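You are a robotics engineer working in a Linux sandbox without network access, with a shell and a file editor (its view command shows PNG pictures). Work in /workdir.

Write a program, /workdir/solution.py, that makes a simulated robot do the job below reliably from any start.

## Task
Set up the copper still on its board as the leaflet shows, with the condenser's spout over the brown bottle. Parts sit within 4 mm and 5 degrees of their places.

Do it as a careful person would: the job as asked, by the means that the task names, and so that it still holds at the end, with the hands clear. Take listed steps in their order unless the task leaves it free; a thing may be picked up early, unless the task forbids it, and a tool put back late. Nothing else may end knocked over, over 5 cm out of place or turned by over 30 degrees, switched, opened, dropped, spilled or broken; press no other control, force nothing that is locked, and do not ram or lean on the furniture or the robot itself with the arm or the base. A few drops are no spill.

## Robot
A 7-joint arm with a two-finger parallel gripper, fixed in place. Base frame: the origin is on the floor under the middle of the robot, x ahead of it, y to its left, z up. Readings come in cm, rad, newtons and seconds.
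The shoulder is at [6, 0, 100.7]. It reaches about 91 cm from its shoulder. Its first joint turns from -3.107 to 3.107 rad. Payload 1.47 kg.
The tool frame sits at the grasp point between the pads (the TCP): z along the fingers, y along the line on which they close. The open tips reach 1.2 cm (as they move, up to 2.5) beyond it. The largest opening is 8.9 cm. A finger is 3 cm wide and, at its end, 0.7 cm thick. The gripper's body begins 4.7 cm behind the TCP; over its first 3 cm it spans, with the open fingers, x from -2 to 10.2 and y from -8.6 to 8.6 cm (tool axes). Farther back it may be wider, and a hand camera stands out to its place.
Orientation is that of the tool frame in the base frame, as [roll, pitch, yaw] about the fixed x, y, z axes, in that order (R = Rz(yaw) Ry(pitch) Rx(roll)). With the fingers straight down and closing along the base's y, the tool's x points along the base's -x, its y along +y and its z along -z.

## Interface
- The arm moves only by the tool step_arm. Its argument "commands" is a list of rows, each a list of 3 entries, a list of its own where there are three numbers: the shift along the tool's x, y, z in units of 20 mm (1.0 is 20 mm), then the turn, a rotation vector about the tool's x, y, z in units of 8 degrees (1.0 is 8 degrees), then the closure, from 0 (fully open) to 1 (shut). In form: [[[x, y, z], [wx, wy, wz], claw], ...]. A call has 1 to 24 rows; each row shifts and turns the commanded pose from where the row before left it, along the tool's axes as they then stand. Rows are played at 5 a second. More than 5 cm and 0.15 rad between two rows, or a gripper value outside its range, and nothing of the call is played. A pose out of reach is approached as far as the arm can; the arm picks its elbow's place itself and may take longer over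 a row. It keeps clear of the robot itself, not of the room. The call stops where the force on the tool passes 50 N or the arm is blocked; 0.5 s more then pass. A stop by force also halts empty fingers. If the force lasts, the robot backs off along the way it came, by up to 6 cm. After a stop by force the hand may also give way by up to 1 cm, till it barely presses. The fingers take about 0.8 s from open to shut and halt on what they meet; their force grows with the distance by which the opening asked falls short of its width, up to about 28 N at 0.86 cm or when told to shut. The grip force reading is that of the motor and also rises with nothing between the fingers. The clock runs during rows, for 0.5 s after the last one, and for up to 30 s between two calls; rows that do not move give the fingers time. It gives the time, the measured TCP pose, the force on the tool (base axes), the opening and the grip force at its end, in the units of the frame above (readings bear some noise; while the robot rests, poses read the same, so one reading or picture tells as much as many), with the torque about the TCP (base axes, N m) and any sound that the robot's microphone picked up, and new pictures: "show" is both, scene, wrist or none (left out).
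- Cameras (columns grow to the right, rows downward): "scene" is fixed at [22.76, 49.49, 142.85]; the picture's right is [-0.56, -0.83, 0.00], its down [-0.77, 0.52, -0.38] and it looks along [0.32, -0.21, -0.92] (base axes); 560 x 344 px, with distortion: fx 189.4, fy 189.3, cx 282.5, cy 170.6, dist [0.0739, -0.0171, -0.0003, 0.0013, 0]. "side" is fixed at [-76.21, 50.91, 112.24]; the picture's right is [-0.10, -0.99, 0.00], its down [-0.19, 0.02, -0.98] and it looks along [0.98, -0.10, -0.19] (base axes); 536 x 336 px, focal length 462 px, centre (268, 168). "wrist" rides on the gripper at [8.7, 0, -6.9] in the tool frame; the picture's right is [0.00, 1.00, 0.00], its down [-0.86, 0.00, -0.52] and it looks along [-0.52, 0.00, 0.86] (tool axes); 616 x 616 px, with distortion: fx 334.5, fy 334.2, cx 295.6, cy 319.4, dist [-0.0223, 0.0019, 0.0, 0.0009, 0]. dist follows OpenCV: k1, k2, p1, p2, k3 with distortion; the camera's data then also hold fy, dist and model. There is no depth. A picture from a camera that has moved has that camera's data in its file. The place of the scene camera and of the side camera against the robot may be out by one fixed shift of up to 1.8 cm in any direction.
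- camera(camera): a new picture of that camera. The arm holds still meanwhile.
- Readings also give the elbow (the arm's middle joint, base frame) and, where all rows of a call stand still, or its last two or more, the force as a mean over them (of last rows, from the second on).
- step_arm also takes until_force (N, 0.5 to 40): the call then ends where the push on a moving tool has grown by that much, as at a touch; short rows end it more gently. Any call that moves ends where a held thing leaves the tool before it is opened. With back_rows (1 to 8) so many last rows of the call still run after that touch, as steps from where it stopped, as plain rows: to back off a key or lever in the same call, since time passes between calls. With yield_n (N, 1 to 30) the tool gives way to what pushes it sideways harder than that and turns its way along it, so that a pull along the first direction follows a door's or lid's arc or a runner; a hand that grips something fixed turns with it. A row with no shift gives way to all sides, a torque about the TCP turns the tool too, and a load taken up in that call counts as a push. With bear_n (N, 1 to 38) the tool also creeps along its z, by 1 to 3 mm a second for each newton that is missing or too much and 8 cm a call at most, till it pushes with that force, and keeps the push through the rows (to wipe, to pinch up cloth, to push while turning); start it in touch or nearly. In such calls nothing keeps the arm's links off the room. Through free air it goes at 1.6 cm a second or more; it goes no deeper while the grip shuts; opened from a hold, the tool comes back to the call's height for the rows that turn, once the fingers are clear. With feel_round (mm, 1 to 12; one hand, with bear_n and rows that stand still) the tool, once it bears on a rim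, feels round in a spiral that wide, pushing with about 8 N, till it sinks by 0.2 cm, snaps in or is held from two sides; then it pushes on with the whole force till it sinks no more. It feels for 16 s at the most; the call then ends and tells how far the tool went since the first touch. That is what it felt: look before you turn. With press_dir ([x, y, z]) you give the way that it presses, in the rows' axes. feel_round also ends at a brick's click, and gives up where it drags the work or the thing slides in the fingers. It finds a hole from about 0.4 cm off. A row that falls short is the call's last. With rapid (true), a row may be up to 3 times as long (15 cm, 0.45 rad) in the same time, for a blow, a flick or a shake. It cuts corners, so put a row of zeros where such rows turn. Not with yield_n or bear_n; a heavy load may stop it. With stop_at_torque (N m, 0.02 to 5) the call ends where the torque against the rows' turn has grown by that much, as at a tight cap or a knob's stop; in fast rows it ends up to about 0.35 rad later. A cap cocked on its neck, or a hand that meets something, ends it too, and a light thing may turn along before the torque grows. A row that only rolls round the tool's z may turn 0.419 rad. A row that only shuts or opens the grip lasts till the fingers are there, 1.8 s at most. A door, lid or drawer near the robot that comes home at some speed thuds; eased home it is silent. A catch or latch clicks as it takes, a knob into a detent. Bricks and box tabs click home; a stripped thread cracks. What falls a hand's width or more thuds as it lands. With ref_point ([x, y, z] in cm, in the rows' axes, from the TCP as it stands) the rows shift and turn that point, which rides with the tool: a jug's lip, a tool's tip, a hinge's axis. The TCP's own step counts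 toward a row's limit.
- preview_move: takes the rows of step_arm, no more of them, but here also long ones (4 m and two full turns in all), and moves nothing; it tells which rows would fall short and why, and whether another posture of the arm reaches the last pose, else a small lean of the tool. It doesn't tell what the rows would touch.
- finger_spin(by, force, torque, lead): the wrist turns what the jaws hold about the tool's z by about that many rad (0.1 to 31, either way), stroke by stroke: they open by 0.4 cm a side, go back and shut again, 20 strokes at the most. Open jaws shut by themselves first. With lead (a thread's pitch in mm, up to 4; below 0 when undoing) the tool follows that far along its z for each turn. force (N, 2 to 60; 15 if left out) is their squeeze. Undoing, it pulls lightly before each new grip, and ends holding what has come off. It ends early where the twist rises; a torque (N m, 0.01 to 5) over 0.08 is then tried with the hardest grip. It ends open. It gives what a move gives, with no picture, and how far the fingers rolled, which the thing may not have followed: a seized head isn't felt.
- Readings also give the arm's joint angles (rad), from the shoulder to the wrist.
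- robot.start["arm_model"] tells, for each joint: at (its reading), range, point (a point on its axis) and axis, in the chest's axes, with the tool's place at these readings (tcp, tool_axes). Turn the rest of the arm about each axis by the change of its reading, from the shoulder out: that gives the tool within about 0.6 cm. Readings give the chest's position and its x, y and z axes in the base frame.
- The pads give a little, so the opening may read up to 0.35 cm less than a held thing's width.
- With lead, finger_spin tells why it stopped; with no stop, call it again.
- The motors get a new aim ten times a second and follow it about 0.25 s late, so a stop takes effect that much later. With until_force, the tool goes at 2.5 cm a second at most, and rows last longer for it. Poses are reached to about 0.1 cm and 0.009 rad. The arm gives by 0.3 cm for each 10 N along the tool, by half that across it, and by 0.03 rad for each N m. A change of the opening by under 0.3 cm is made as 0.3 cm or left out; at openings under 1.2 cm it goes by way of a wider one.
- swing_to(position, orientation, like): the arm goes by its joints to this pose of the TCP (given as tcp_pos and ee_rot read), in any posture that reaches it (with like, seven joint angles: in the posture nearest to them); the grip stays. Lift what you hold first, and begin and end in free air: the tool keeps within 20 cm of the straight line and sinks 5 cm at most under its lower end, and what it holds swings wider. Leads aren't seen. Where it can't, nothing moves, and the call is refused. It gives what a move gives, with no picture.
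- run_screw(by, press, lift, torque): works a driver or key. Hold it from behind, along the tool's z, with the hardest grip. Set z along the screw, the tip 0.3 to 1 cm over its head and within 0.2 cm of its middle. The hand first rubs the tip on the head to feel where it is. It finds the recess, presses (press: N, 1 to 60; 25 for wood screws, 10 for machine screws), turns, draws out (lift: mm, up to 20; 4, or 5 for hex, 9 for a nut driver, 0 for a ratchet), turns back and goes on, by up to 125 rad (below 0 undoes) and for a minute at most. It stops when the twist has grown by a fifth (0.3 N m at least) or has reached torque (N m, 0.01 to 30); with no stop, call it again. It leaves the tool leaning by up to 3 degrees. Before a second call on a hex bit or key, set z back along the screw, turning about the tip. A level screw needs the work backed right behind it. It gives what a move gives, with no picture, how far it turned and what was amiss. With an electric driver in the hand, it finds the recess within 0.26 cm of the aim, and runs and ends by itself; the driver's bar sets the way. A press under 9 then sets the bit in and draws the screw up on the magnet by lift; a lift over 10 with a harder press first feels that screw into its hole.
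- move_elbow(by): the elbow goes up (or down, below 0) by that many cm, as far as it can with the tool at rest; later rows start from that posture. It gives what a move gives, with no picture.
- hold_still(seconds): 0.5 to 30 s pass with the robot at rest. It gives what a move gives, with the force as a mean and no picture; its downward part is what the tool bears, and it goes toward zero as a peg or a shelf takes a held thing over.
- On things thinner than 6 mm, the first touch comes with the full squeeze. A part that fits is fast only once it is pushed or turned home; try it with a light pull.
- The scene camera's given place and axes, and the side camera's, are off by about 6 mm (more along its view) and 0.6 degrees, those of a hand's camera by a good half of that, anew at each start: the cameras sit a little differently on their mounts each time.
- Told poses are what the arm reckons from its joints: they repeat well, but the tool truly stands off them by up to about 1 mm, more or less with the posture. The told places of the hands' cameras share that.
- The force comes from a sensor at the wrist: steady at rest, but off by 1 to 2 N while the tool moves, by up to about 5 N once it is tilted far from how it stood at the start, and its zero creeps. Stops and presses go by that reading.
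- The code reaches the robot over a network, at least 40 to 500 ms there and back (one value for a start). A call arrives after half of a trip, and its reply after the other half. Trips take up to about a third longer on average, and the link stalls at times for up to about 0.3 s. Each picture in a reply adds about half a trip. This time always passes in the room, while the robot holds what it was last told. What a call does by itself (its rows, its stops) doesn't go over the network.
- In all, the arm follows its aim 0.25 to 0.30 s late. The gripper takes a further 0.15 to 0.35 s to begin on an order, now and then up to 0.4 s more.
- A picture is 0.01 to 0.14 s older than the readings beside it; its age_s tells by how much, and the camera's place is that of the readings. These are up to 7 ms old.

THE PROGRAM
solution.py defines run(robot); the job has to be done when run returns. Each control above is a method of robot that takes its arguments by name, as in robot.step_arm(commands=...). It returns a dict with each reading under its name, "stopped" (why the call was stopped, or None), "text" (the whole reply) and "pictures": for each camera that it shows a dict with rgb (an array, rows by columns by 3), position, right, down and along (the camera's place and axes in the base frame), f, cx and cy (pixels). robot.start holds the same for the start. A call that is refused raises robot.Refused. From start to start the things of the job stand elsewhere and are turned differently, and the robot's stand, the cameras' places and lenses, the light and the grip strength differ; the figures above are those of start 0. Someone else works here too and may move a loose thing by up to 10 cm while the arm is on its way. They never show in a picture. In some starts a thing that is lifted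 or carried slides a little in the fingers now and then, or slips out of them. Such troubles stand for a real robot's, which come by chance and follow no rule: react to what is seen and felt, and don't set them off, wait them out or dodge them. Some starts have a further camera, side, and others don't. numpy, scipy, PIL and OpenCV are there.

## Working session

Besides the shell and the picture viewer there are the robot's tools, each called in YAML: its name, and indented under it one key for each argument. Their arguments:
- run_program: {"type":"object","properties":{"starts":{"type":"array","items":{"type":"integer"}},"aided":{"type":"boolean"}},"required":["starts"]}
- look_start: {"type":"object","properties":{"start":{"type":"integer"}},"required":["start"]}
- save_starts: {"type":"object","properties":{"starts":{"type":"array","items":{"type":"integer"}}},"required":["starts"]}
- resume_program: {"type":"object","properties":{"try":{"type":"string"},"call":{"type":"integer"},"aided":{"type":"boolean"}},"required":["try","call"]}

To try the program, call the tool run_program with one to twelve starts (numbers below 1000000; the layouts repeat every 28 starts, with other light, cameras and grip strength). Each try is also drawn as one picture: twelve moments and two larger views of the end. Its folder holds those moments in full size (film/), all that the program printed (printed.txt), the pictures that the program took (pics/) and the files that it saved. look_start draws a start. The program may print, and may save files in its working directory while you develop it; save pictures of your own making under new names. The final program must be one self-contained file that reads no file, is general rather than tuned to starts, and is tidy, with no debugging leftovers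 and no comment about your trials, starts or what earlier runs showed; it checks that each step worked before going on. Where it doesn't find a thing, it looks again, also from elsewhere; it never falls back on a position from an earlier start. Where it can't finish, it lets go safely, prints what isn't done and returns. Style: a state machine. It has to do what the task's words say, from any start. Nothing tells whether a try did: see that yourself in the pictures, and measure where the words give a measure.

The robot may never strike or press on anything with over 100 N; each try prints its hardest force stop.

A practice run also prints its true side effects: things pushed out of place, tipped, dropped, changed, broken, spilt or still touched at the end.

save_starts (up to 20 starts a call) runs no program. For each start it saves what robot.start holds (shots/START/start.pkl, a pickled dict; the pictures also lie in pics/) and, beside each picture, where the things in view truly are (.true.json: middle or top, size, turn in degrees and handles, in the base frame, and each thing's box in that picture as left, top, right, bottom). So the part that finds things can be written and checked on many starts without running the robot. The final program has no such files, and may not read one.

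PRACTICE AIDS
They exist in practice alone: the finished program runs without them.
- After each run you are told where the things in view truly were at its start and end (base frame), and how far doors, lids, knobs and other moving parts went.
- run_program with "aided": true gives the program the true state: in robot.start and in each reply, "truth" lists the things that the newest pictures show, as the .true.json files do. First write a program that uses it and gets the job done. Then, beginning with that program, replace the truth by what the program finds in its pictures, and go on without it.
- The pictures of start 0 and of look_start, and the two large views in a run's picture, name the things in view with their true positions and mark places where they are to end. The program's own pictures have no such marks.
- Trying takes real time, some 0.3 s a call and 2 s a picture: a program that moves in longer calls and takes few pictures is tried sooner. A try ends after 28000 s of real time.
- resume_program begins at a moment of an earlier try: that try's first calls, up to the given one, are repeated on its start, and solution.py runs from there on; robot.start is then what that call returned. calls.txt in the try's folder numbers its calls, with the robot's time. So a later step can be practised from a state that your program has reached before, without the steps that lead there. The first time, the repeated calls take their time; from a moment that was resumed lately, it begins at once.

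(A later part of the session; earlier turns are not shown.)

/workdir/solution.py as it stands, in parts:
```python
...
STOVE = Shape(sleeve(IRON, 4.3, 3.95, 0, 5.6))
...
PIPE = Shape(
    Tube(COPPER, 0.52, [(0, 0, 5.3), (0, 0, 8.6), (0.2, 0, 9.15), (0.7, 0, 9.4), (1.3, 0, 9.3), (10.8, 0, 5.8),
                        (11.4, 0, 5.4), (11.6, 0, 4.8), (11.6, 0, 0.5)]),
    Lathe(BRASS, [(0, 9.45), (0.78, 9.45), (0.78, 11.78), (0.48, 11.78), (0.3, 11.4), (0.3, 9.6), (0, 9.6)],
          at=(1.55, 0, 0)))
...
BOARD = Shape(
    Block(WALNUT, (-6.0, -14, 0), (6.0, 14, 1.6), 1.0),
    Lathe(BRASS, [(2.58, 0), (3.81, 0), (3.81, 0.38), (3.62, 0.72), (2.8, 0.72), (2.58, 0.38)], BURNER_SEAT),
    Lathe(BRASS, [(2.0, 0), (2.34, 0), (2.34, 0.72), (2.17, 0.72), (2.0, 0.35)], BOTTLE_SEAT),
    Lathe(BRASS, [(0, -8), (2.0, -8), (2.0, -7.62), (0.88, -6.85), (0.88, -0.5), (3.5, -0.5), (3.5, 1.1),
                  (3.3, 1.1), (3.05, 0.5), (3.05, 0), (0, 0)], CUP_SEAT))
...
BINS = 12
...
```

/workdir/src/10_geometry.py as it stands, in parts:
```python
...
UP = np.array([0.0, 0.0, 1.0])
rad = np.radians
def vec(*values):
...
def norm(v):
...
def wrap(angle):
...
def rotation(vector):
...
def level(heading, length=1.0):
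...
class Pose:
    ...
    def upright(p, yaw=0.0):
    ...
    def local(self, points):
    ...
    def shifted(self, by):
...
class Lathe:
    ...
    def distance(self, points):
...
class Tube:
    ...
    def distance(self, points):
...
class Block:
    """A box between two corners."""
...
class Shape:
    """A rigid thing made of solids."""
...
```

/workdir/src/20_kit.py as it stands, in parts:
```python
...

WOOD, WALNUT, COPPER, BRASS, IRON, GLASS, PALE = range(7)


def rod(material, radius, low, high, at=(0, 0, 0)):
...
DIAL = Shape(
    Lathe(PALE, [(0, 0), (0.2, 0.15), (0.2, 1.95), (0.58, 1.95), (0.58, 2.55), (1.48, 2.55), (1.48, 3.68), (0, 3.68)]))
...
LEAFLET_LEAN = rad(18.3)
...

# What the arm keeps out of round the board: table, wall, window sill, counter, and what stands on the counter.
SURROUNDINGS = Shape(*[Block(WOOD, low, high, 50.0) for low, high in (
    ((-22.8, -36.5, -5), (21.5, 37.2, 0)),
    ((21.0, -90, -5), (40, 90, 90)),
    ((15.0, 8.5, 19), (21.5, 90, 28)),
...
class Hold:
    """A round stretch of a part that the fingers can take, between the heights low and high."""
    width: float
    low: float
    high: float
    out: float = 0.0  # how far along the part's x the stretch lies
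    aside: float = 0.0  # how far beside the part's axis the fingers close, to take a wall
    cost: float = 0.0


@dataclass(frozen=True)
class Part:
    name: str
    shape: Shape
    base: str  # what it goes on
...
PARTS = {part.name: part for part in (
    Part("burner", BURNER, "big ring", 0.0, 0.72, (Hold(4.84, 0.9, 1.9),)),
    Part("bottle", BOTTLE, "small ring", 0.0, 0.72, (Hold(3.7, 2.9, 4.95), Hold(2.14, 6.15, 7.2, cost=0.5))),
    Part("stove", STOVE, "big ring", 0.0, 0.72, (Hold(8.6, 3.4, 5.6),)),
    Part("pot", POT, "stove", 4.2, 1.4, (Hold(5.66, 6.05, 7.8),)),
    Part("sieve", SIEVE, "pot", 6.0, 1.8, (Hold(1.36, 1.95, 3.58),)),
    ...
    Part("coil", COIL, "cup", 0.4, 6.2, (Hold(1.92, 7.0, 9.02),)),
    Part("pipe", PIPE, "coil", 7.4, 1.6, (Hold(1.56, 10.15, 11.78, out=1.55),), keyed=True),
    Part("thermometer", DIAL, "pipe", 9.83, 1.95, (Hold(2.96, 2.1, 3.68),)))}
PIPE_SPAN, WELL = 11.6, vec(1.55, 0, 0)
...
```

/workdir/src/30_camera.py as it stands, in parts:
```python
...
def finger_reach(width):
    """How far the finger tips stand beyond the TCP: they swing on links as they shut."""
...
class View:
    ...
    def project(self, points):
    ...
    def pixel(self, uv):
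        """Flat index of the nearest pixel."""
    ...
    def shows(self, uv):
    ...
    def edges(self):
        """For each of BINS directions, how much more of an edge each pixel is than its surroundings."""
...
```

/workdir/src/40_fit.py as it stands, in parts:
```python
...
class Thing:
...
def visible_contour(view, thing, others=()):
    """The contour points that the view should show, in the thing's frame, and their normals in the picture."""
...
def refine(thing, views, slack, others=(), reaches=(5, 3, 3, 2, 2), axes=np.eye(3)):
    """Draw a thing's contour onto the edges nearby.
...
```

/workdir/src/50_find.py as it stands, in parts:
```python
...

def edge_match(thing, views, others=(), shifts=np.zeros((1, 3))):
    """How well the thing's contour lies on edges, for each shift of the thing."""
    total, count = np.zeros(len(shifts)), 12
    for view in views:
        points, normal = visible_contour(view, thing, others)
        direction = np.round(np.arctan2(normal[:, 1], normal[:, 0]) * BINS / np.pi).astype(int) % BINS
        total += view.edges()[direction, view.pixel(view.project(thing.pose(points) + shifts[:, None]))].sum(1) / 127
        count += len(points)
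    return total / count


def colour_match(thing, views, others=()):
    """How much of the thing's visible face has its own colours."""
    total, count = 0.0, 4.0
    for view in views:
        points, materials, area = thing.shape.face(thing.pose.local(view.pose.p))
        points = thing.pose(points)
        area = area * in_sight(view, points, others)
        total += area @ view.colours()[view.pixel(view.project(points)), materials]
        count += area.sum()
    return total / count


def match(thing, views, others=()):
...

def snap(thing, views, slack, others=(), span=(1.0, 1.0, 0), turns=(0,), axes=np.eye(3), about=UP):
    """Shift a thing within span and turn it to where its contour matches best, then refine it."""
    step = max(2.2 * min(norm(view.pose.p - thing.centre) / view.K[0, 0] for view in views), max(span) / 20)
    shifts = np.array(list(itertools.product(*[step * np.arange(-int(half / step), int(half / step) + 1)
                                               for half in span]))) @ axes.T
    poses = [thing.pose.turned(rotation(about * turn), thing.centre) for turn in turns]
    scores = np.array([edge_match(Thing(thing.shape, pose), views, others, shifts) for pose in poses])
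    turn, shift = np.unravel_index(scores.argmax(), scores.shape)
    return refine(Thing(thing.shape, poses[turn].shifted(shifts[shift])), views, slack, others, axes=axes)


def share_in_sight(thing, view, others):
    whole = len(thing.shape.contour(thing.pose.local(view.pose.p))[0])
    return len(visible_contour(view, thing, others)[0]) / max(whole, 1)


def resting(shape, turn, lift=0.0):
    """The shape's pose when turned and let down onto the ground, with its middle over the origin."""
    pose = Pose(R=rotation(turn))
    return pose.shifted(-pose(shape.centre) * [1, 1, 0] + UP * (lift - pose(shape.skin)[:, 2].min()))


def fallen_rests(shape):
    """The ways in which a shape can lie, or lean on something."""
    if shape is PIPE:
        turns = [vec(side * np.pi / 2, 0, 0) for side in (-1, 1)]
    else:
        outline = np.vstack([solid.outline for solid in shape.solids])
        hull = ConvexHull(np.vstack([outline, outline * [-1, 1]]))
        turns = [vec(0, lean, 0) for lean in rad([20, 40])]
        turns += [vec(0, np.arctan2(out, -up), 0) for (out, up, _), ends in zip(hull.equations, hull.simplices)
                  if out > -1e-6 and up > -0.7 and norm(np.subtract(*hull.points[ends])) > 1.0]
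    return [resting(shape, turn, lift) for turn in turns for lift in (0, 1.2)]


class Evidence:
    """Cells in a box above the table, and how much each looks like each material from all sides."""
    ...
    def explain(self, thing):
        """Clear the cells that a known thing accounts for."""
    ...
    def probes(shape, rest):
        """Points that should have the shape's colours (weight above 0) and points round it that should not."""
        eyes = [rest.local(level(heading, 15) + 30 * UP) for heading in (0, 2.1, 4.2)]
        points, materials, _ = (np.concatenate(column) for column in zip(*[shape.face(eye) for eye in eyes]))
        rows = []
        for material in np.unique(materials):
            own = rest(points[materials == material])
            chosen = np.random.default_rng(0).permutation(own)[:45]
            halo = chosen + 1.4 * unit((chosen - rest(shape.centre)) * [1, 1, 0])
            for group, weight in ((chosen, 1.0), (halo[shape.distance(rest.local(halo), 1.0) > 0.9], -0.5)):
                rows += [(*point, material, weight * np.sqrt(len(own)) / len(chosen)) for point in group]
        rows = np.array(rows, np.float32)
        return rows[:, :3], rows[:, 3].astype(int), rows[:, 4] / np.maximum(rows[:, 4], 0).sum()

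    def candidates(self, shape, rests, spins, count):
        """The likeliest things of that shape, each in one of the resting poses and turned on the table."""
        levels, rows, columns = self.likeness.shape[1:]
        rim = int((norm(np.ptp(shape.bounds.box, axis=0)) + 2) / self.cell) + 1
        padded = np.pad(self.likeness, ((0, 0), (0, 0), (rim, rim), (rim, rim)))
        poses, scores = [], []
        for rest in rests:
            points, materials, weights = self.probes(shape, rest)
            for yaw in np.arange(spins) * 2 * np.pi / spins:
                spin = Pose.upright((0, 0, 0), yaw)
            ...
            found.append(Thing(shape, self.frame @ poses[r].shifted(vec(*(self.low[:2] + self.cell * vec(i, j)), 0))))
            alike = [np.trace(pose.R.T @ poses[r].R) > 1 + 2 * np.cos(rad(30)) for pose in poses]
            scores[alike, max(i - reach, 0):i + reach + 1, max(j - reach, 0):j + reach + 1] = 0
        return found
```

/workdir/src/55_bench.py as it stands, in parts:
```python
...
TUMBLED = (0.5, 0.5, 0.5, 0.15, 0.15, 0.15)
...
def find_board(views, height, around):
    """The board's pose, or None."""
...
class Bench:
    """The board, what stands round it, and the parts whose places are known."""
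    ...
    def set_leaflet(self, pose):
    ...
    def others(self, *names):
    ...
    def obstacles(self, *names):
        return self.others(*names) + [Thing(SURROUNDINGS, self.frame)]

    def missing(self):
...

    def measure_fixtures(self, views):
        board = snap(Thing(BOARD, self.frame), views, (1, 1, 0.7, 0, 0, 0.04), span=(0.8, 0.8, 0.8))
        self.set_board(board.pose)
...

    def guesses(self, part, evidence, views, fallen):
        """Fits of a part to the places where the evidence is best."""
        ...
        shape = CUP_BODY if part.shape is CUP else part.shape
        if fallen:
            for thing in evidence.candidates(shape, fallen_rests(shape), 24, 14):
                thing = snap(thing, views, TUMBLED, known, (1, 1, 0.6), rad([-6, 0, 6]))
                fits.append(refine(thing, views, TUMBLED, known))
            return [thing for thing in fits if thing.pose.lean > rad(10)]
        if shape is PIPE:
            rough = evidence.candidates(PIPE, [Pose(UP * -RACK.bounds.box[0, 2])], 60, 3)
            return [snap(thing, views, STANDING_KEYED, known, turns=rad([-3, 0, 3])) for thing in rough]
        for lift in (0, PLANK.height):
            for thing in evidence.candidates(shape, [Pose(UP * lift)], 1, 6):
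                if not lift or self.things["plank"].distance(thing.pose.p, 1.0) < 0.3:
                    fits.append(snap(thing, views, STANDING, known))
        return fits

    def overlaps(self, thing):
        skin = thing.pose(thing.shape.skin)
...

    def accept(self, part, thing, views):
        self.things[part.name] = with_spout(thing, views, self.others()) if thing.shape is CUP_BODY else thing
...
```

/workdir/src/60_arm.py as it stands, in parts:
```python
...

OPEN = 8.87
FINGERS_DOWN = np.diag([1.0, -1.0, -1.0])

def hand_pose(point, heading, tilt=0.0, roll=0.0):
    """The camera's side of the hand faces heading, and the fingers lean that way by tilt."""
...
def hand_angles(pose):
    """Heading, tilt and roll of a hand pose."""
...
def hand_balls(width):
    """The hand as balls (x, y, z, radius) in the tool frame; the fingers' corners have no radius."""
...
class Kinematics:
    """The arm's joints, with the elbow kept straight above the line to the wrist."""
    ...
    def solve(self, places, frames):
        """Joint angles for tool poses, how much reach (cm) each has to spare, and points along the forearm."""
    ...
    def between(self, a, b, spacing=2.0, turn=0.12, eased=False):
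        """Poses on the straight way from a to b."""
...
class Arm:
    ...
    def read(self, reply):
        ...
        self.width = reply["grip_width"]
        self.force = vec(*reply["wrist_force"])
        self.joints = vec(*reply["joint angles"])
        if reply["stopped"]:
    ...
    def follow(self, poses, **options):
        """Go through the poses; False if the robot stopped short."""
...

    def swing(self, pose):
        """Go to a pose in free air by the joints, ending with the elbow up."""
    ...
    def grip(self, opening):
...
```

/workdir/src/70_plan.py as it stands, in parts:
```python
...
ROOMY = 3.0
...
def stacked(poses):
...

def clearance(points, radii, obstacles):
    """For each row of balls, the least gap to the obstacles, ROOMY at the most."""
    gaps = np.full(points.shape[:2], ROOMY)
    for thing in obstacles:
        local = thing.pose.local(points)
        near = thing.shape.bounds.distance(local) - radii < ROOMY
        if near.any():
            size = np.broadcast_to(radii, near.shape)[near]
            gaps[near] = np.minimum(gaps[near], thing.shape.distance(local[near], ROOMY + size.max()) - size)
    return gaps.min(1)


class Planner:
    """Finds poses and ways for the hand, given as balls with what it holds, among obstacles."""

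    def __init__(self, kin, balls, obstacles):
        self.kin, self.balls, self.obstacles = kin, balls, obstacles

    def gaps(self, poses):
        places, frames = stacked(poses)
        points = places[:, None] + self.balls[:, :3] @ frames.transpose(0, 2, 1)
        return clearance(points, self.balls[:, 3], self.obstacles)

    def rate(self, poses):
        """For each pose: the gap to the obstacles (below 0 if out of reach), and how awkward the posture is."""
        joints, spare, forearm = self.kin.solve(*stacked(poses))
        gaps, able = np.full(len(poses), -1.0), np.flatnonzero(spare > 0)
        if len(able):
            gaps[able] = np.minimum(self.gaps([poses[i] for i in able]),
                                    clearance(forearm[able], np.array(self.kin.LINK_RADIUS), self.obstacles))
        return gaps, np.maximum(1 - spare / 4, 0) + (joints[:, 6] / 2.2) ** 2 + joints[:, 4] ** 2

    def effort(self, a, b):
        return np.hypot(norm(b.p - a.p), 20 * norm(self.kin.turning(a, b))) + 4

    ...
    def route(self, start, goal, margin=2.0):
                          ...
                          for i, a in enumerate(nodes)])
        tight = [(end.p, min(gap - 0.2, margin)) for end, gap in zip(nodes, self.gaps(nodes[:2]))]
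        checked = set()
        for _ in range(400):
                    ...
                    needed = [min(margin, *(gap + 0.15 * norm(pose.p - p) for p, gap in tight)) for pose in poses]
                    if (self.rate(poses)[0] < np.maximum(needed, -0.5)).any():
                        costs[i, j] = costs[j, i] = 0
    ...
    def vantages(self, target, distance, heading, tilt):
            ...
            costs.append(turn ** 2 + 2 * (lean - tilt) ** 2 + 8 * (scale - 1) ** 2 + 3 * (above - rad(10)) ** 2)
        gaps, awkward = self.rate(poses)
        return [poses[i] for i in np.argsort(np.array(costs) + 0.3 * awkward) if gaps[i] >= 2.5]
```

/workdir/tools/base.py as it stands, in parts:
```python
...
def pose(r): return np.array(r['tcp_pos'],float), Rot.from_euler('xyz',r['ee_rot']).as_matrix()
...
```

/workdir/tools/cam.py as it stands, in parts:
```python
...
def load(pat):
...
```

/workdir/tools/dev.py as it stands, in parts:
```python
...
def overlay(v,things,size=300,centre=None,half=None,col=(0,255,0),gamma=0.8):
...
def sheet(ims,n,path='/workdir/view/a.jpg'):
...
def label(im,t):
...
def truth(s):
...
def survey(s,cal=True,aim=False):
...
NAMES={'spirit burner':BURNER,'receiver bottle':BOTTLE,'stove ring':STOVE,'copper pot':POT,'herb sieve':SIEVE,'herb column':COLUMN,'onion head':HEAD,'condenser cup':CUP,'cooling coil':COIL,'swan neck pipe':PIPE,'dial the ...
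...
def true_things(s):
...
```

View /workdir/start0/pics/000_scene.png

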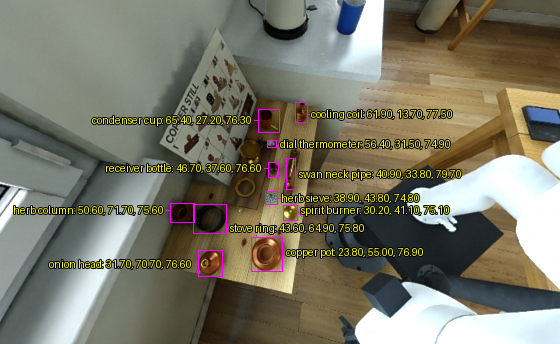

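```bash
cd /workdir; python - <<'E'
import re
s=open('src/50_find.py').read()
old=s[s.index("        eyes = [rest.local(level(heading"):s.index("        rows = np.array(rows, np.float32)")]
new='''        points, normals, rows = rest(shape.skin), shape.normals @ rest.R.T, []
        for material in np.unique(shape.materials):
            own = np.flatnonzero((shape.materials == material) & (normals[:, 2] > -0.5))
            chosen = np.random.default_rng(0).permutation(own)[:50]
            halo = points[chosen] + 1.4 * normals[chosen]
            halo = halo[shape.distance(rest.local(halo), 1.0) > 0.9]
            for group, weight in ((points[chosen] - 0.2 * normals[chosen], 1.0), (halo, -0.5)):
                rows += [(*point, material, weight * np.sqrt(len(own)) / len(chosen)) for point in group]
'''
s=s.replace(old,new); open('src/50_find.py','w').write(s)
E
cat > /tmp/t1.py <<'E'
exec(open('/workdir/tools/dev.py').read())
for s in [0,3,20,5]:
    m,V=survey(s); T=true_things(s); t=time.time()
    f=find_board(V[:3],73.6,V[1].pose.p); print(s,f and f.p-T['board'].pose.p); b=Bench(f); b.measure_fixtures(V)
    V=V[3:]
    for n,p in zip(NAMES,PARTS):
        if p!='thermometer': b.accept(PARTS[p],T[n],V)
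    ev=Evidence(V,b.frame,(-26,-40,0),(23,40,12.5),0.6)
    for th in b.others(): ev.explain(th)
    tr=truth(s)['dial thermometer']; print(tr['centre'],tr['tilt'],b.frame.local(tr['centre']))
    for fallen in (False,True):
        G=b.guesses(PARTS['thermometer'],ev,V,fallen)
        print(fallen,[(round(float(norm(g.centre-tr['centre'])),1),round(np.degrees(g.pose.lean)),round(match(g,V,b.others()),2),b.overlaps(g)) for g in G])
E
python /tmp/t1.py
```

```text
0 [0.04 0.2  0.05]
[56.4, 31.5, 74.9] 37 [ -6.27 -12.35   1.88]
False [(53.6, 0, 0.17, False), (55.0, 0, 0.2, False), (27.4, 0, 0.15, False), (28.5, 0, 0.18, False), (54.2, 0, 0.2, False), (37.1, 0, 0.19, False), (1.9, 0, 0.26, False)]
True [(21.2, 177, 0.32, True), (20.7, 80, 0.29, True), (21.2, 176, 0.33, True), (21.2, 176, 0.32, True), (21.6, 89, 0.26, True), (2.3, 174, 0.38, False), (27.9, 91, 0.13, False), (2.3, 174, 0.37, False), (27.7, 90, 0.12, False), (55.5, 88, 0.09, False), (2.3, 174, 0.38, False), (28.0, 90, 0.19, False), (21.2, 176, 0.33, True), (21.2, 177, 0.32, True)]
3 [ 0.14  0.19 -0.18]
[56.8, -10.0, 74.5] 92 [  3.4  -14.71   1.57]
False [(32.9, 0, 0.16, False), (36.7, 0, 0.05, False), (37.9, 0, 0.06, False), (28.2, 0, 0.17, False), (32.0, 0, 0.2, False), (25.2, 0, 0.14, False)]
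True [(36.7, 90, 0.06, False), (33.1, 89, 0.12, False), (33.5, 91, 0.12, False), (33.8, 59, 0.13, False), (33.3, 93, 0.18, False), (33.6, 89, 0.08, False), (33.6, 61, 0.14, False), (37.5, 89, 0.06, False), (33.8, 90, 0.09, False), (36.5, 89, 0.07, False), (34.7, 61, 0.13, False), (36.1, 62, 0.06, False), (33.3, 92, 0.17, False), (35.0, 175, 0.24, True)]
20 [ 0.06  0.02 -0.11]
[30.2, 36.3, 74.9] 37 [-6.29 -0.28  1.93]
False [(38.9, 0, 0.16, False), (37.7, 0, 0.14, False), (37.4, 0, 0.12, False), (37.4, 0, 0.14, False), (44.2, 0, 0.14, False), (40.3, 0, 0.1, False), (2.1, 0, 0.3, False)]
True [(1.9, 179, 0.33, False), (1.9, 179, 0.33, False), (1.8, 179, 0.33, False), (1.9, 179, 0.33, False), (37.7, 90, 0.13, False), (1.8, 179, 0.33, False), (1.9, 179, 0.33, False), (39.5, 90, 0.09, False), (15.0, 89, 0.26, True), (1.8, 179, 0.33, False), (15.8, 92, 0.11, True), (1.8, 179, 0.33, False), (38.8, 60, 0.16, False), (37.9, 96, 0.21, False)]
5 [ 0.01  0.1  -0.03]
[56.2, 28.7, 74.8] 0 [ -3.3  -14.06   1.82]
False [(0.0, 0, 0.67, False), (28.0, 0, 0.15, False), (53.5, 0, 0.15, False), (53.1, 0, 0.15, False), (25.4, 0, 0.12, False), (24.5, 0, 0.13, False), (1.6, 0, 0.38, False)]
True [(2.6, 179, 0.44, False), (0.7, 27, 0.58, False), (2.6, 179, 0.44, False), (2.6, 179, 0.44, False), (0.4, 12, 0.68, False), (2.6, 179, 0.44, False), (2.6, 179, 0.44, False), (2.6, 179, 0.44, False), (2.6, 179, 0.44, False), (2.6, 179, 0.44, False), (2.6, 179, 0.44, False), (1.0, 29, 0.6, False)]
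```

```bash
cd /workdir; python - <<'E'
s=open('src/50_find.py').read()
old=s[s.index("def edge_match("):s.index("def colour_match(")]
new='''def edge_match(thing, views, others=(), shifts=np.zeros((1, 3))):
    """How well the thing's contour lies on edges, for each shift of the thing."""
    total, count = np.zeros(len(shifts)), 12
    for view in views:
        points, normal = visible_contour(view, thing, others)
        stride = 1 + len(points) * len(shifts) // 150000
        direction = np.round(np.arctan2(normal[::stride, 1], normal[::stride, 0]) * BINS / np.pi).astype(int) % BINS
        pixels = view.pixel(view.project(thing.pose(points[::stride]) + shifts[:, None]))
        total += stride * view.edges()[direction, pixels].sum(1) / 127
        count += len(points)
    return total / count


'''
s=s.replace(old,new)
old=s[s.index("def snap("):s.index("def share_in_sight(")]
new='''def slide(things, views, others, span, axes=np.eye(3)):
    """Each thing shifted within span to where its contour matches best; the best match first."""
    step = max(2.2 * min(norm(view.pose.p - things[0].centre) / view.K[0, 0] for view in views), max(span) / 20)
    shifts = np.array(list(itertools.product(*[step * np.arange(-int(half / step), int(half / step) + 1)
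                                               for half in span]))) @ axes.T
    scores = np.array([edge_match(thing, views, others, shifts) for thing in things])
    return [Thing(things[i].shape, things[i].pose.shifted(shifts[scores[i].argmax()]))
            for i in np.argsort(-scores.max(1))]


def snap(thing, views, slack, others=(), span=(1.0, 1.0, 0), turns=(0,), axes=np.eye(3), about=UP):
    """Shift a thing within span and turn it to where its contour matches best, then refine it."""
    turned = [Thing(thing.shape, thing.pose.turned(rotation(about * turn), thing.centre)) for turn in turns]
    return refine(slide(turned, views, others, span, axes)[0], views, slack, others, axes=axes)


'''
s=s.replace(old,new)
s=s.replace('''def resting(shape, turn, lift=0.0):
    """The shape's pose when turned and let down onto the ground, with its middle over the origin."""
    pose = Pose(R=rotation(turn))
    return pose.shifted(-pose(shape.centre) * [1, 1, 0] + UP * (lift - pose(shape.skin)[:, 2].min()))''','''def best_views(thing, views, others, count):
    """The views that show most of the thing, and largest."""
    return sorted(views, key=lambda view: -share_in_sight(thing, view, others) / norm(view.pose.p - thing.centre))[:count]


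def resting(shape, turn):
    """The shape's pose when turned and let down onto the ground, with its middle over the origin."""
    pose = Pose(R=rotation(turn))
    return pose.shifted(-pose(shape.centre) * [1, 1, 0] - UP * pose(shape.skin)[:, 2].min())''')
s=s.replace("    return [resting(shape, turn, lift) for turn in turns for lift in (0, 1.2)]","    return [resting(shape, turn) for turn in turns]")
old=s[s.index("            alike = [np.trace"):s.index("        return found")]
new='''            alike = [shape is not BOARD or abs(wrap(pose.yaw - poses[r].yaw)) < rad(30) for pose in poses]
            scores[alike, max(i - reach, 0):i + reach + 1, max(j - reach, 0):j + reach + 1] = 0
'''
s=s.replace(old,new)
open('src/50_find.py','w').write(s)

s=open('src/55_bench.py').read()
old=s[s.index("        if fallen:\n"):s.index("        if shape is PIPE:\n            rough")]
new='''        if fallen:
            rests = fallen_rests(shape)
            places = evidence.candidates(shape, [rest.shifted(UP * lift) for rest in rests for lift in (0, 1.2)], 12, 8)
            for place in [place for place in places if not self.overlaps(place)][:4]:
                foot = place.centre * [1, 1, 0] + UP * (self.frame.p[2] + 0.7)
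                near = [other for other in known if other.distance(place.centre, 15.0) < 15]
                rough = [Thing(shape, Pose.upright(foot, yaw) @ rest) for rest in rests
                         for yaw in rad(np.arange(0, 360, 20))[:1 if rest.lean > 3 else None]]
                for thing in slide(rough, best_views(place, views, near, 3), near, (1.5, 1.5, 0.9))[:6]:
                    fits.append(refine(refine(thing, views, TUMBLED, near), views, TUMBLED, near))
            return [thing for thing in fits if thing.pose.lean > rad(15)]
'''
s=s.replace(old,new)
open('src/55_bench.py','w').write(s)
E
sed -i 's/G=b.guesses/t=time.time(); G=b.guesses/; s/print(fallen,\[/print(fallen,round(time.time()-t),sorted([/; s/for g in G\])/for g in G],key=lambda x:-x[2])[:6])/' /tmp/t1.py; python /tmp/t1.py
```

```text
0 [0.04 0.2  0.05]
[56.4, 31.5, 74.9] 37 [ -6.27 -12.35   1.88]
False 0 [(1.9, 0, 0.26, False), (55.0, 0, 0.2, False), (54.2, 0, 0.2, False), (37.1, 0, 0.19, False), (28.5, 0, 0.18, False), (53.6, 0, 0.17, False)]
True 3 [(56.5, 62, 0.28, False), (28.8, 21, 0.25, False), (55.8, 26, 0.25, False), (55.3, 27, 0.25, False), (55.3, 41, 0.24, False), (55.3, 41, 0.24, False)]
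3 [ 0.14  0.19 -0.18]
[56.8, -10.0, 74.5] 92 [  3.4  -14.71   1.57]
False 0 [(32.0, 0, 0.2, False), (28.2, 0, 0.17, False), (32.9, 0, 0.16, False), (25.2, 0, 0.14, False), (37.9, 0, 0.06, False), (36.7, 0, 0.05, False)]
True 3 [(30.6, 62, 0.27, False), (32.6, 63, 0.23, False), (32.9, 92, 0.23, False), (28.9, 24, 0.23, False), (28.8, 22, 0.23, False), (30.5, 62, 0.22, False)]
20 [ 0.06  0.02 -0.11]
[30.2, 36.3, 74.9] 37 [-6.29 -0.28  1.93]
False 0 [(2.1, 0, 0.3, False), (38.9, 0, 0.16, False), (37.7, 0, 0.14, False), (37.4, 0, 0.14, False), (44.2, 0, 0.14, False), (37.4, 0, 0.12, False)]
True 3 [(39.0, 64, 0.24, False), (37.2, 66, 0.23, False), (39.3, 23, 0.23, False), (39.0, 91, 0.22, False), (38.2, 41, 0.21, False), (38.3, 63, 0.21, False)]
5 [ 0.01  0.1  -0.02]
[56.2, 28.7, 74.8] 0 [ -3.3  -14.06   1.82]
False 0 [(0.0, 0, 0.67, False), (1.6, 0, 0.38, False), (28.0, 0, 0.15, False), (53.5, 0, 0.15, False), (53.1, 0, 0.15, False), (24.5, 0, 0.13, False)]
True 3 [(0.9, 25, 0.6, False), (29.3, 64, 0.21, False), (30.2, 65, 0.21, False), (28.3, 18, 0.2, False), (29.3, 62, 0.18, False), (28.3, 22, 0.17, False)]
```

```bash
cd /workdir; cat > /tmp/t2.py <<'E'
exec(open('/workdir/tools/dev.py').read())
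ims=[]
for s in [0,20,3]:
    m,V=survey(s); c=np.array(truth(s)['dial thermometer']['centre']); row=[]
    for v in V:
        uv=v.project(c)
        if v.shows(uv): row.append(label(overlay(v,[],200,uv,40),'%d d%.0f'%(s,norm(v.pose.p-c))))
    ims+=(row+[row[0]*0]*7)[:7]
sheet(ims,7)
E
python /tmp/t2.py
```

```text
(no output)
```

View /workdir/view/a.jpg

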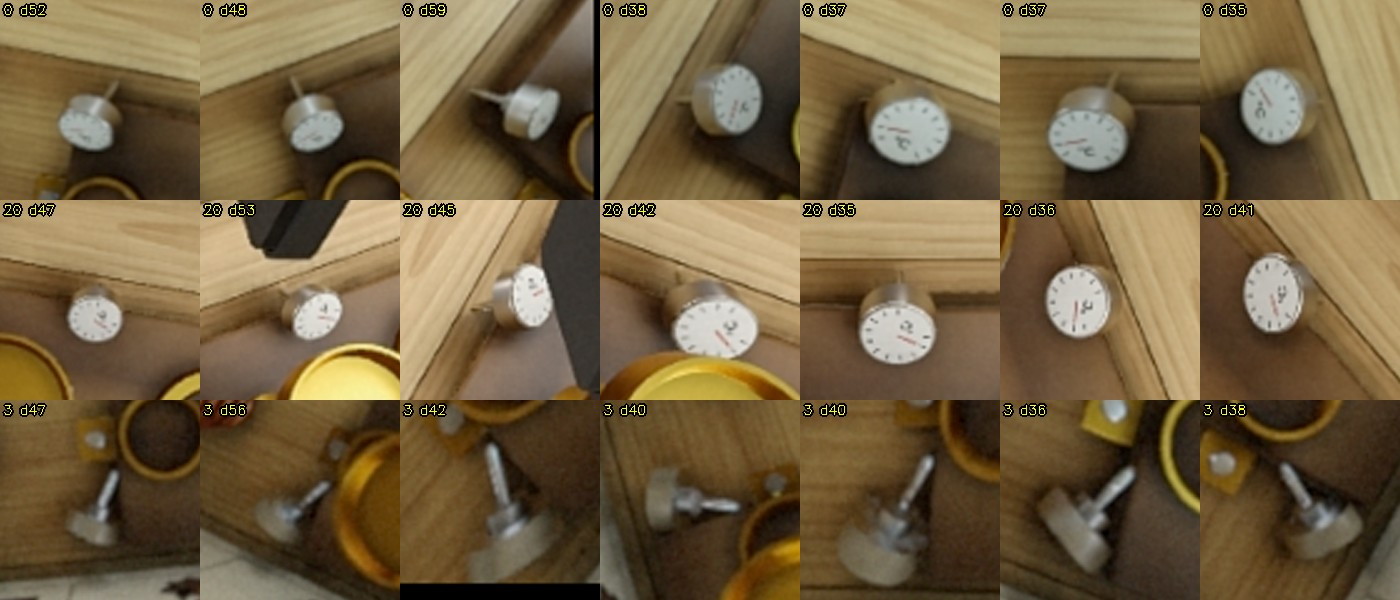

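```bash
cd /workdir; python - <<'E'
s=open('src/55_bench.py').read()
s=s.replace("[place for place in places if not self.overlaps(place)][:4]","[place for place in places if not self.taken(place)][:4]")
old=s[s.index("    def overlaps("):s.index("    def accept(")]
new='''    def taken(self, thing):
        """Whether a known part stands at the thing's place."""
        return any(name in PARTS and other.shape is not STOVE and norm((thing.centre - other.centre)[:2]) < 2.2
                   for name, other in self.things.items())

    def overlaps(self, thing):
        skin = thing.pose(thing.shape.skin)
        return self.taken(thing) or any(np.mean(other.distance(skin, 0.0) < -0.3) > 0.15 for other in self.others())

'''
s=s.replace(old,new)
open('src/55_bench.py','w').write(s)
E
python /tmp/t1.py
```

```text
0 [0.04 0.2  0.05]
[56.4, 31.5, 74.9] 37 [ -6.27 -12.35   1.88]
False 0 [(1.9, 0, 0.26, False), (55.0, 0, 0.2, False), (54.2, 0, 0.2, False), (37.1, 0, 0.19, False), (28.5, 0, 0.18, False), (53.6, 0, 0.17, False)]
True 3 [(1.1, 19, 0.54, True), (0.2, 40, 0.54, False), (0.1, 40, 0.54, False), (0.1, 40, 0.53, False), (56.5, 62, 0.28, False), (28.8, 21, 0.25, False)]
3 [ 0.14  0.19 -0.18]
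[56.8, -10.0, 74.5] 92 [  3.4  -14.71   1.57]
False 0 [(32.0, 0, 0.2, False), (28.2, 0, 0.17, False), (32.9, 0, 0.16, False), (25.2, 0, 0.14, False), (37.9, 0, 0.06, False), (36.7, 0, 0.05, False)]
True 3 [(30.6, 62, 0.27, False), (32.6, 63, 0.23, False), (32.9, 92, 0.23, False), (28.9, 24, 0.23, False), (28.8, 22, 0.23, False), (30.5, 62, 0.22, False)]
20 [ 0.06  0.02 -0.11]
[30.2, 36.3, 74.9] 37 [-6.29 -0.28  1.93]
False 0 [(2.1, 0, 0.3, False), (38.9, 0, 0.16, False), (37.7, 0, 0.14, False), (37.4, 0, 0.14, False), (44.2, 0, 0.14, False), (37.4, 0, 0.12, False)]
True 4 [(0.2, 39, 0.5, False), (0.1, 40, 0.5, False), (0.2, 43, 0.48, False), (39.0, 64, 0.24, False), (37.2, 66, 0.23, False), (39.3, 23, 0.23, False)]
5 [ 0.01  0.1  -0.02]
[56.2, 28.7, 74.8] 0 [ -3.3  -14.06   1.82]
False 0 [(0.0, 0, 0.67, False), (1.6, 0, 0.38, False), (28.0, 0, 0.15, False), (53.5, 0, 0.15, False), (53.1, 0, 0.15, False), (24.5, 0, 0.13, False)]
True 3 [(0.9, 25, 0.6, False), (29.3, 64, 0.21, False), (30.2, 65, 0.21, False), (28.3, 18, 0.2, False), (29.3, 62, 0.18, False), (28.3, 22, 0.17, False)]
```

```bash
cd /workdir; python - <<'E'
s=open('src/20_kit.py').read()
s=s.replace('''# What the arm keeps out of round the board: table, wall, window sill, counter, and what stands on the counter.
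SURROUNDINGS = Shape(*[Block(WOOD, low, high, 50.0) for low, high in (
    ((-22.8, -36.5, -5), (21.5, 37.2, 0)),
''','''# What the arm keeps out of, in the board's frame. The surroundings: wall, window sill, counter and what is on it.
TABLE = Shape(Block(WOOD, (-22.8, -36.5, -5), (21.5, 37.2, 0), 50.0))
CLUTTER = Shape(Block(WOOD, (-22.8, -36.5, -5), (21.5, 37.2, 13), 50.0))
SURROUNDINGS = Shape(*[Block(WOOD, low, high, 50.0) for low, high in (
''')
s=s.replace('Part("pipe", PIPE, "coil", 7.4, 1.6,','Part("pipe", PIPE, "coil", 6.9, 1.6,')
s=s.replace('''    cost: float = 0.0

''','''    cost: float = 0.0

    @property
    def opening(self):
        return min(self.width + 1.6, OPEN)

''',1)
s=s.replace('''WOOD, WALNUT, COPPER, BRASS, IRON, GLASS, PALE = range(7)
''','''WOOD, WALNUT, COPPER, BRASS, IRON, GLASS, PALE = range(7)
OPEN = 8.87  # the hand's largest opening
''')
open('src/20_kit.py','w').write(s)
s=open('src/60_arm.py').read()
s=s.replace("OPEN = 8.87\n","")
s=s.replace('''        self.force = vec(*reply["wrist_force"])
''','''        self.force, self.torque = vec(*reply["wrist_force"]), vec(*reply["torque"])
''')
s=s.replace('''    def swing(self, pose):''','''    def creep(self, goal, spacing, force):
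        """Go straight and slowly; False if the hand met something."""
        return self.follow(self.kin.between(self.aim, goal, spacing, 0.02) + [goal], until_force=force)

    def swing(self, pose):''')
open('src/60_arm.py','w').write(s)

s=open('src/55_bench.py').read()
s=s.replace('''        return self.others(*names) + [Thing(SURROUNDINGS, self.frame)]
''','''        """What the arm keeps clear of; while a part is missing, that is all the room just over the table."""
        ground = CLUTTER if self.missing() else TABLE
        return self.others(*names) + [Thing(ground, self.frame), Thing(SURROUNDINGS, self.frame)]
''')
s=s.replace('''    def measure_fixtures(''','''    def bases(self, part):
        return ("head", "coil") if part.shape is PIPE else (part.base,)

    def place(self, part):
        """Where the part belongs, given where its base stands."""
        base = self.things[part.base].pose
        if part.shape is PIPE:
            head, coil = (self.things[name].pose(UP * self.things[name].shape.height) for name in self.bases(part))
            yaw = np.arctan2(*(coil - head)[1::-1])
            middle = (head + coil) / 2 * [1, 1, 0] + UP * (base.p[2] + part.seat)
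            return Pose.upright(middle - level(yaw, PIPE_SPAN / 2), yaw)
        mouth = base(UP * (part.seat + part.depth) + WELL * (part.shape is DIAL))
        return Pose.upright(mouth - UP * part.depth, self.frame.yaw - np.pi / 2)

    def measure_fixtures(''')
open('src/55_bench.py','w').write(s)

s=open('src/70_plan.py').read()
old=s[s.index("def clearance("):s.index("    def effort(")]
new='''def clearance(points, radii, obstacles):
    """For each obstacle and each row of balls, the least gap between them, ROOMY at the most."""
    gaps = np.full((len(obstacles), *points.shape[:2]), ROOMY)
    for thing, own in zip(obstacles, gaps):
        local = thing.pose.local(points)
        near = thing.shape.bounds.distance(local) - radii < ROOMY
        if near.any():
            size = np.broadcast_to(radii, near.shape)[near]
            own[near] = thing.shape.distance(local[near], ROOMY + size.max()) - size
    return np.minimum(gaps.min(2), ROOMY)


class Planner:
    """Finds poses and ways for the hand, given as balls with what it holds, among obstacles."""

    def __init__(self, kin, balls, obstacles):
        self.kin, self.balls, self.obstacles = kin, balls, obstacles

    def gaps(self, poses):
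        places, frames = stacked(poses)
        points = places[:, None] + self.balls[:, :3] @ frames.transpose(0, 2, 1)
        return clearance(points, self.balls[:, 3], self.obstacles)

    def rate(self, poses, reserve=0.0):
        """For each pose: the least gap (-inf if out of reach), and a cost for tight gaps and awkward postures."""
        joints, spare, forearm = self.kin.solve(*stacked(poses))
        gaps, able = np.full((len(self.obstacles), len(poses)), -np.inf), np.flatnonzero(spare > reserve)
        if len(able):
            gaps[:, able] = np.minimum(self.gaps([poses[i] for i in able]),
                                       clearance(forearm[able], np.array(self.kin.LINK_RADIUS), self.obstacles))
        awkward = np.maximum(1 - spare / 4, 0) + (joints[:, 6] / 2.2) ** 4 + joints[:, 4] ** 2
        return gaps.min(0), awkward + 3 * np.sum(np.maximum(1 - gaps / 2, 0) ** 3, 0)

'''
s=s.replace(old,new)
s=s.replace('''        tight = [(end.p, min(gap - 0.2, margin)) for end, gap in zip(nodes, self.gaps(nodes[:2]))]
''','''        tight = [(end.p, gap - 0.2) for end, gap in zip(nodes, np.maximum(gaps[:2], -15))]
''')
s=s.replace("if (self.rate(poses)[0] < np.maximum(needed, -0.5)).any():","if (self.rate(poses)[0] < needed).any():")
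s=s.replace('''        gaps, awkward = self.rate(poses)
''','''        gaps, awkward = self.rate(poses, 0.5)
''')
s+='''
    def hover(self, pose, least):
        """The pose raised by least or more, till it is clear of everything."""
        poses = [pose.shifted(UP * (least + more)) for more in np.arange(0, 6.1, 0.5)]
        gaps = np.minimum(self.rate(poses)[0], 1.8)
        return poses[int(np.argmax(gaps > gaps.max() - 0.1))]
'''
open('src/70_plan.py','w').write(s)
E
cat > src/75_grips.py <<'E'


# ---------------------------------------------------------------------------
# Choosing a grip
# ---------------------------------------------------------------------------

HEADINGS = rad(np.arange(0, 360, 10))
TILTS = rad([-30, -15, 0, 10, 20, 30, 40, 50, 60, 70, 80])
HOVER = 6.0


@dataclass
class Handling:
    """A way to move a part: by which hold, with the hand where in the part's frame, and to which pose."""
    hold: Hold
    hand: Pose
    goal: Pose
    cost: float


def hand_on(hold, heading, tilt):
    """The hand's pose in the part's frame with the pads just above the hold's lower end, and how far they bear."""
    tip = finger_reach(hold.width)
    entry = vec(-1.4 * np.clip(tilt / rad(45), -1, 1), 0, tip - np.clip(abs(tilt) / rad(35) - 1.3, 0, 0.9))
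    low = hold.low + (1.5 - abs(entry[0])) * abs(np.sin(tilt)) + (tip - entry[2]) * np.cos(tilt)
    hand = hand_pose((hold.out, 0, low), heading, tilt)
    return hand @ Pose(vec(0, hold.aside, 0) - entry), hold.high - low


def descent_costs(kin, hands, hold, obstacles):
    """What it costs to come down to each hand pose and to work the fingers there; inf where that can't be done."""
    costs, able = np.zeros(len(hands)), np.arange(len(hands))
    for width, lift, least in ((hold.opening, 0, 0.1), (hold.width, 0, 0.05), (hold.opening, HOVER / 2, 0.3),
                               (hold.opening, HOVER + 2, 0.5)):
        if len(able):
            planner = Planner(kin, hand_balls(width), obstacles)
            gaps, cost = planner.rate([hands[i].shifted(UP * lift) for i in able], 0.5)
            costs[able] += np.where(gaps >= least, cost / 3, np.inf)
            able = able[gaps >= least]
    return costs


def grips(kin, part, pose, obstacles):
    """The ways to take a part at that pose: hold, heading and tilt in the part's frame, hand, cost."""
    found = []
    for hold in part.holds:
        options = []
        for heading, tilt in itertools.product(HEADINGS, TILTS):
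            hand, bearing = hand_on(hold, heading, tilt)
            _, world_tilt, roll = hand_angles(pose @ hand)
            if abs(roll) < rad(20) and abs(world_tilt) < rad(62):
                cost = hold.cost + (tilt / rad(45) - 0.35) ** 2 + (roll / rad(12)) ** 2 + max(1.2 - bearing, 0)
                options.append((hold, heading, tilt, hand, cost + 4 * (hold.out > 0) * np.cos(heading) ** 2))
        if options:
            hands = [option[3] for option in options]
            itself = Planner(kin, hand_balls(hold.opening), [Thing(part.shape, Pose())])
            costs = descent_costs(kin, [pose @ hand for hand in hands], hold, obstacles)
            found += [(*option[:4], option[4] + cost) for option, cost, gap in zip(options, costs, itself.gaps(hands)[0])
                      if np.isfinite(cost) and gap > 0.05]
    return found


def handlings(kin, part, pose, place, obstacles):
    """The ways to take a part at pose and to stand it at place, the best first."""
    taken, found = grips(kin, part, pose, obstacles), []
    for hold in part.holds:
        own = [grip for grip in taken if grip[0] is hold]
        ends = list(itertools.product(HEADINGS, sorted({grip[2] for grip in own})))
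        costs = dict(zip(ends, descent_costs(kin, [place @ hand_on(hold, *end)[0] for end in ends], hold, obstacles)))
        for _, heading, tilt, hand, cost in own:
            start = hand_angles(pose @ hand)[0]
            for end in [heading] if part.keyed else HEADINGS:
                if np.isfinite(costs[end, tilt]):
                    found.append(Handling(hold, hand, place @ Pose.upright((0, 0, 0), end - heading),
                                          cost + costs[end, tilt] + 0.1 * abs(wrap(place.yaw + end - start))))
    return sorted(found, key=lambda handling: handling.cost)


def laden_balls(width, held):
    """The hand's balls, and points on the thing that it holds (given in the tool frame)."""
    skin = held.pose(held.shape.skin)
    skin = skin[np.unique(np.round(skin / 1.2), axis=0, return_index=True)[1]]
    return np.vstack([hand_balls(width), np.c_[skin, np.zeros(len(skin))]])
E
cat > /tmp/t3.py <<'E'
exec(open('/workdir/tools/dev.py').read())
for s in range(28):
    st=pickle.load(open(f'/workdir/shots/{s}/start.pkl','rb')); kin=Kinematics(st); T=true_things(s); b=Bench(T['board'].pose)
    b.set_leaflet(b.frame@Pose((6.3,-10.5,0),rotation(vec(0,LEAFLET_LEAN,0))))
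    for n,p in zip(NAMES,PARTS): b.accept(PARTS[p],T[n],[])
    out=[]; t=time.time()
    for p in PARTS.values():
        H=handlings(kin,p,b.things[p.name].pose,b.place(p),b.obstacles(p.name))
        if H:
            h=H[0]; out.append('%s %.1f/%d'%(p.name[:3],h.cost,round(np.degrees(hand_angles(h.hand)[1]))))
        else: out.append(p.name.upper()+'(%d)'%len(grips(kin,p,b.things[p.name].pose,b.obstacles(p.name))))
        b.things[p.name]=Thing(p.shape,b.place(p))
    print('%2d'%s,*out,'%.0fs'%(time.time()-t),flush=True)
E
python /tmp/t3.py
```

```text
 0 bur 2.1/0 bot 0.5/10 sto 3.0/-30 pot 0.0/10 sie 3.2/-30 COLUMN(0) hea 0.0/20 cup 0.4/10 coi 0.4/10 pip 0.2/20 the 2.1/20 3s
 1 bur 2.0/0 bot 1.5/-15 sto 0.1/0 pot 0.1/10 sie 1.9/-15 col 2.3/-30 hea 2.0/-15 cup 0.4/0 coi 0.3/10 pip 0.7/0 THERMOMETER(0) 3s
 2 bur 2.0/0 bot 0.4/0 sto 0.1/10 pot 0.0/10 sie 4.8/20 col 3.1/-30 hea 2.9/-30 cup 0.5/0 coi 0.3/20 pip 0.0/10 the 0.3/0 4s
 3 bur 2.2/0 bot 2.7/-15 sto 0.1/10 pot 0.0/10 sie 1.1/10 COLUMN(0) hea 0.5/20 cup 1.1/0 coi 0.3/10 pip 0.2/0 the 9.0/-15 4s
 4 bur 2.8/-15 bot 0.9/10 sto 0.1/10 pot 0.0/10 sie 1.2/10 COLUMN(0) hea 2.2/-30 cup 0.2/0 coi 0.3/10 pip 0.0/10 the 0.8/-15 4s
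 5 BURNER(0) bot 0.6/10 sto 0.1/0 pot 0.0/10 sie 1.1/10 col 1.6/-15 hea 3.4/-30 cup 0.1/10 coi 0.3/20 pip 0.0/10 the 2.6/0 4s
 6 bur 2.0/0 bot 0.3/0 sto 0.1/10 pot 0.0/10 sie 1.8/30 col 0.1/10 hea 3.6/40 cup 0.8/0 coi 0.9/30 pip 0.1/20 the 3.4/30 3s
 7 bur 2.0/0 bot 0.2/0 sto 0.1/0 pot 0.0/10 sie 4.0/-30 col 3.9/-30 hea 1.4/-15 cup 0.8/0 coi 0.8/20 pip 0.0/10 the 0.5/10 4s
 8 bur 2.0/0 bot 0.2/0 sto 0.1/0 pot 0.0/10 sie 1.2/0 COLUMN(0) hea 2.1/-15 cup 1.2/10 coi 0.6/0 pip 0.2/0 the 0.8/10 4s
 9 bur 2.0/0 bot 0.3/0 sto 0.1/10 pot 0.0/10 sie 1.0/10 col 4.3/-30 hea 2.2/-30 cup 1.6/-15 coi 0.4/10 pip 0.1/10 the 3.7/-15 4s
10 bur 2.7/-15 bot 0.7/10 sto 0.1/10 pot 0.0/10 sie 1.3/10 COLUMN(0) hea 2.8/-30 cup 2.3/-15 coi 0.3/10 pip 0.1/10 the 1.0/0 4s
11 bur 2.2/0 bot 0.5/0 sto 0.1/10 pot 0.0/10 sie 1.9/10 col 8.3/50 hea 3.0/-30 cup 0.1/10 coi 0.3/10 pip 0.0/10 the 0.4/0 4s
12 bur 2.1/0 bot 1.3/-15 sto 0.1/0 pot 0.0/10 sie 1.2/0 col 8.2/60 hea 2.5/-30 cup 0.7/0 coi 0.3/10 pip 0.2/0 the 2.4/-15 4s
13 bur 2.8/-15 bot 0.2/0 sto 0.2/0 pot 0.1/0 sie 1.2/0 col 1.6/-15 hea 2.7/-30 cup 0.3/10 coi 0.3/10 pip 0.6/0 the 3.4/-15 4s
14 bur 2.0/0 bot 0.5/0 sto 0.1/10 pot 0.0/10 sie 1.0/10 col 2.6/-30 hea 0.8/30 cup 0.3/0 coi 0.3/10 pip 0.1/10 the 3.1/-15 4s
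15 bur 2.9/-15 bot 3.0/-15 sto 0.1/0 pot 0.1/10 sie 1.1/10 col 2.3/-30 hea 2.3/-30 cup 0.5/0 coi 0.9/0 pip 0.7/0 the 0.4/0 4s
16 bur 2.0/0 bot 1.7/-15 sto 0.1/0 pot 0.0/10 sie 5.3/0 col 5.7/-30 hea 1.4/30 cup 0.3/0 coi 0.3/10 pip 0.0/10 the 3.7/-15 4s
17 bur 2.1/0 bot 0.5/0 sto 0.1/10 pot 0.0/10 sie 1.0/10 col 0.5/10 hea 4.8/-30 cup 1.8/-15 coi 0.3/20 pip 0.0/10 the 2.9/20 4s
18 bur 2.0/0 bot 1.3/-15 sto 0.1/10 pot 0.0/10 sie 1.8/10 col 3.4/-30 hea 2.3/40 cup 0.1/10 coi 0.3/10 pip 0.0/10 the 0.4/10 3s
19 bur 2.0/0 bot 0.3/0 sto 0.1/0 pot 0.0/10 sie 1.4/10 col 0.0/10 hea 3.3/-30 cup 0.2/10 coi 0.3/10 pip 0.0/10 the 3.1/30 4s
20 bur 2.0/0 bot 0.5/0 sto 0.1/10 pot 0.0/10 sie 1.1/10 col 1.9/-15 hea 2.6/-30 cup 1.3/0 coi 0.4/10 pip 0.0/10 THERMOMETER(0) 4s
21 bur 2.0/0 BOTTLE(0) sto 0.1/10 pot 0.0/10 sie 1.2/10 col 2.9/-30 hea 2.3/40 cup 0.2/10 coi 0.3/10 pip 0.0/10 the 0.4/10 4s
22 bur 4.6/0 bot 0.9/0 sto 0.1/0 pot 0.0/10 sie 1.2/0 col 0.3/10 hea 3.5/-30 cup 1.8/10 coi 0.3/10 pip 0.0/10 the 0.4/0 4s
23 bur 2.7/-15 bot 1.2/-15 sto 0.1/10 pot 0.0/10 sie 1.2/0 COLUMN(0) hea 3.7/-30 cup 0.4/0 coi 0.4/10 pip 0.1/10 the 0.8/10 3s
24 bur 2.3/0 bot 0.7/0 sto 0.1/10 pot 0.0/10 sie 2.2/10 col 0.2/10 hea 1.0/20 cup 0.9/0 coi 0.7/0 pip 0.0/10 the 3.7/-15 4s
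25 bur 2.9/-15 bot 0.5/0 sto 0.1/10 pot 0.0/10 sie 1.0/10 col 6.5/-30 hea 6.1/-30 cup 0.3/0 coi 0.3/20 pip 0.2/20 the 0.9/20 3s
26 bur 2.0/0 bot 0.6/0 STOVE(0) pot 0.0/10 sie 1.1/10 col 0.1/10 hea 0.0/20 cup 0.3/0 coi 0.3/20 pip 0.0/10 the 0.4/0 4s
27 BURNER(0) bot 1.3/-15 sto 0.1/10 pot 0.0/10 sie 5.9/-30 COLUMN(0) hea 1.1/-15 cup 1.3/0 coi 0.3/10 pip 0.2/0 the 1.0/10 4s
```

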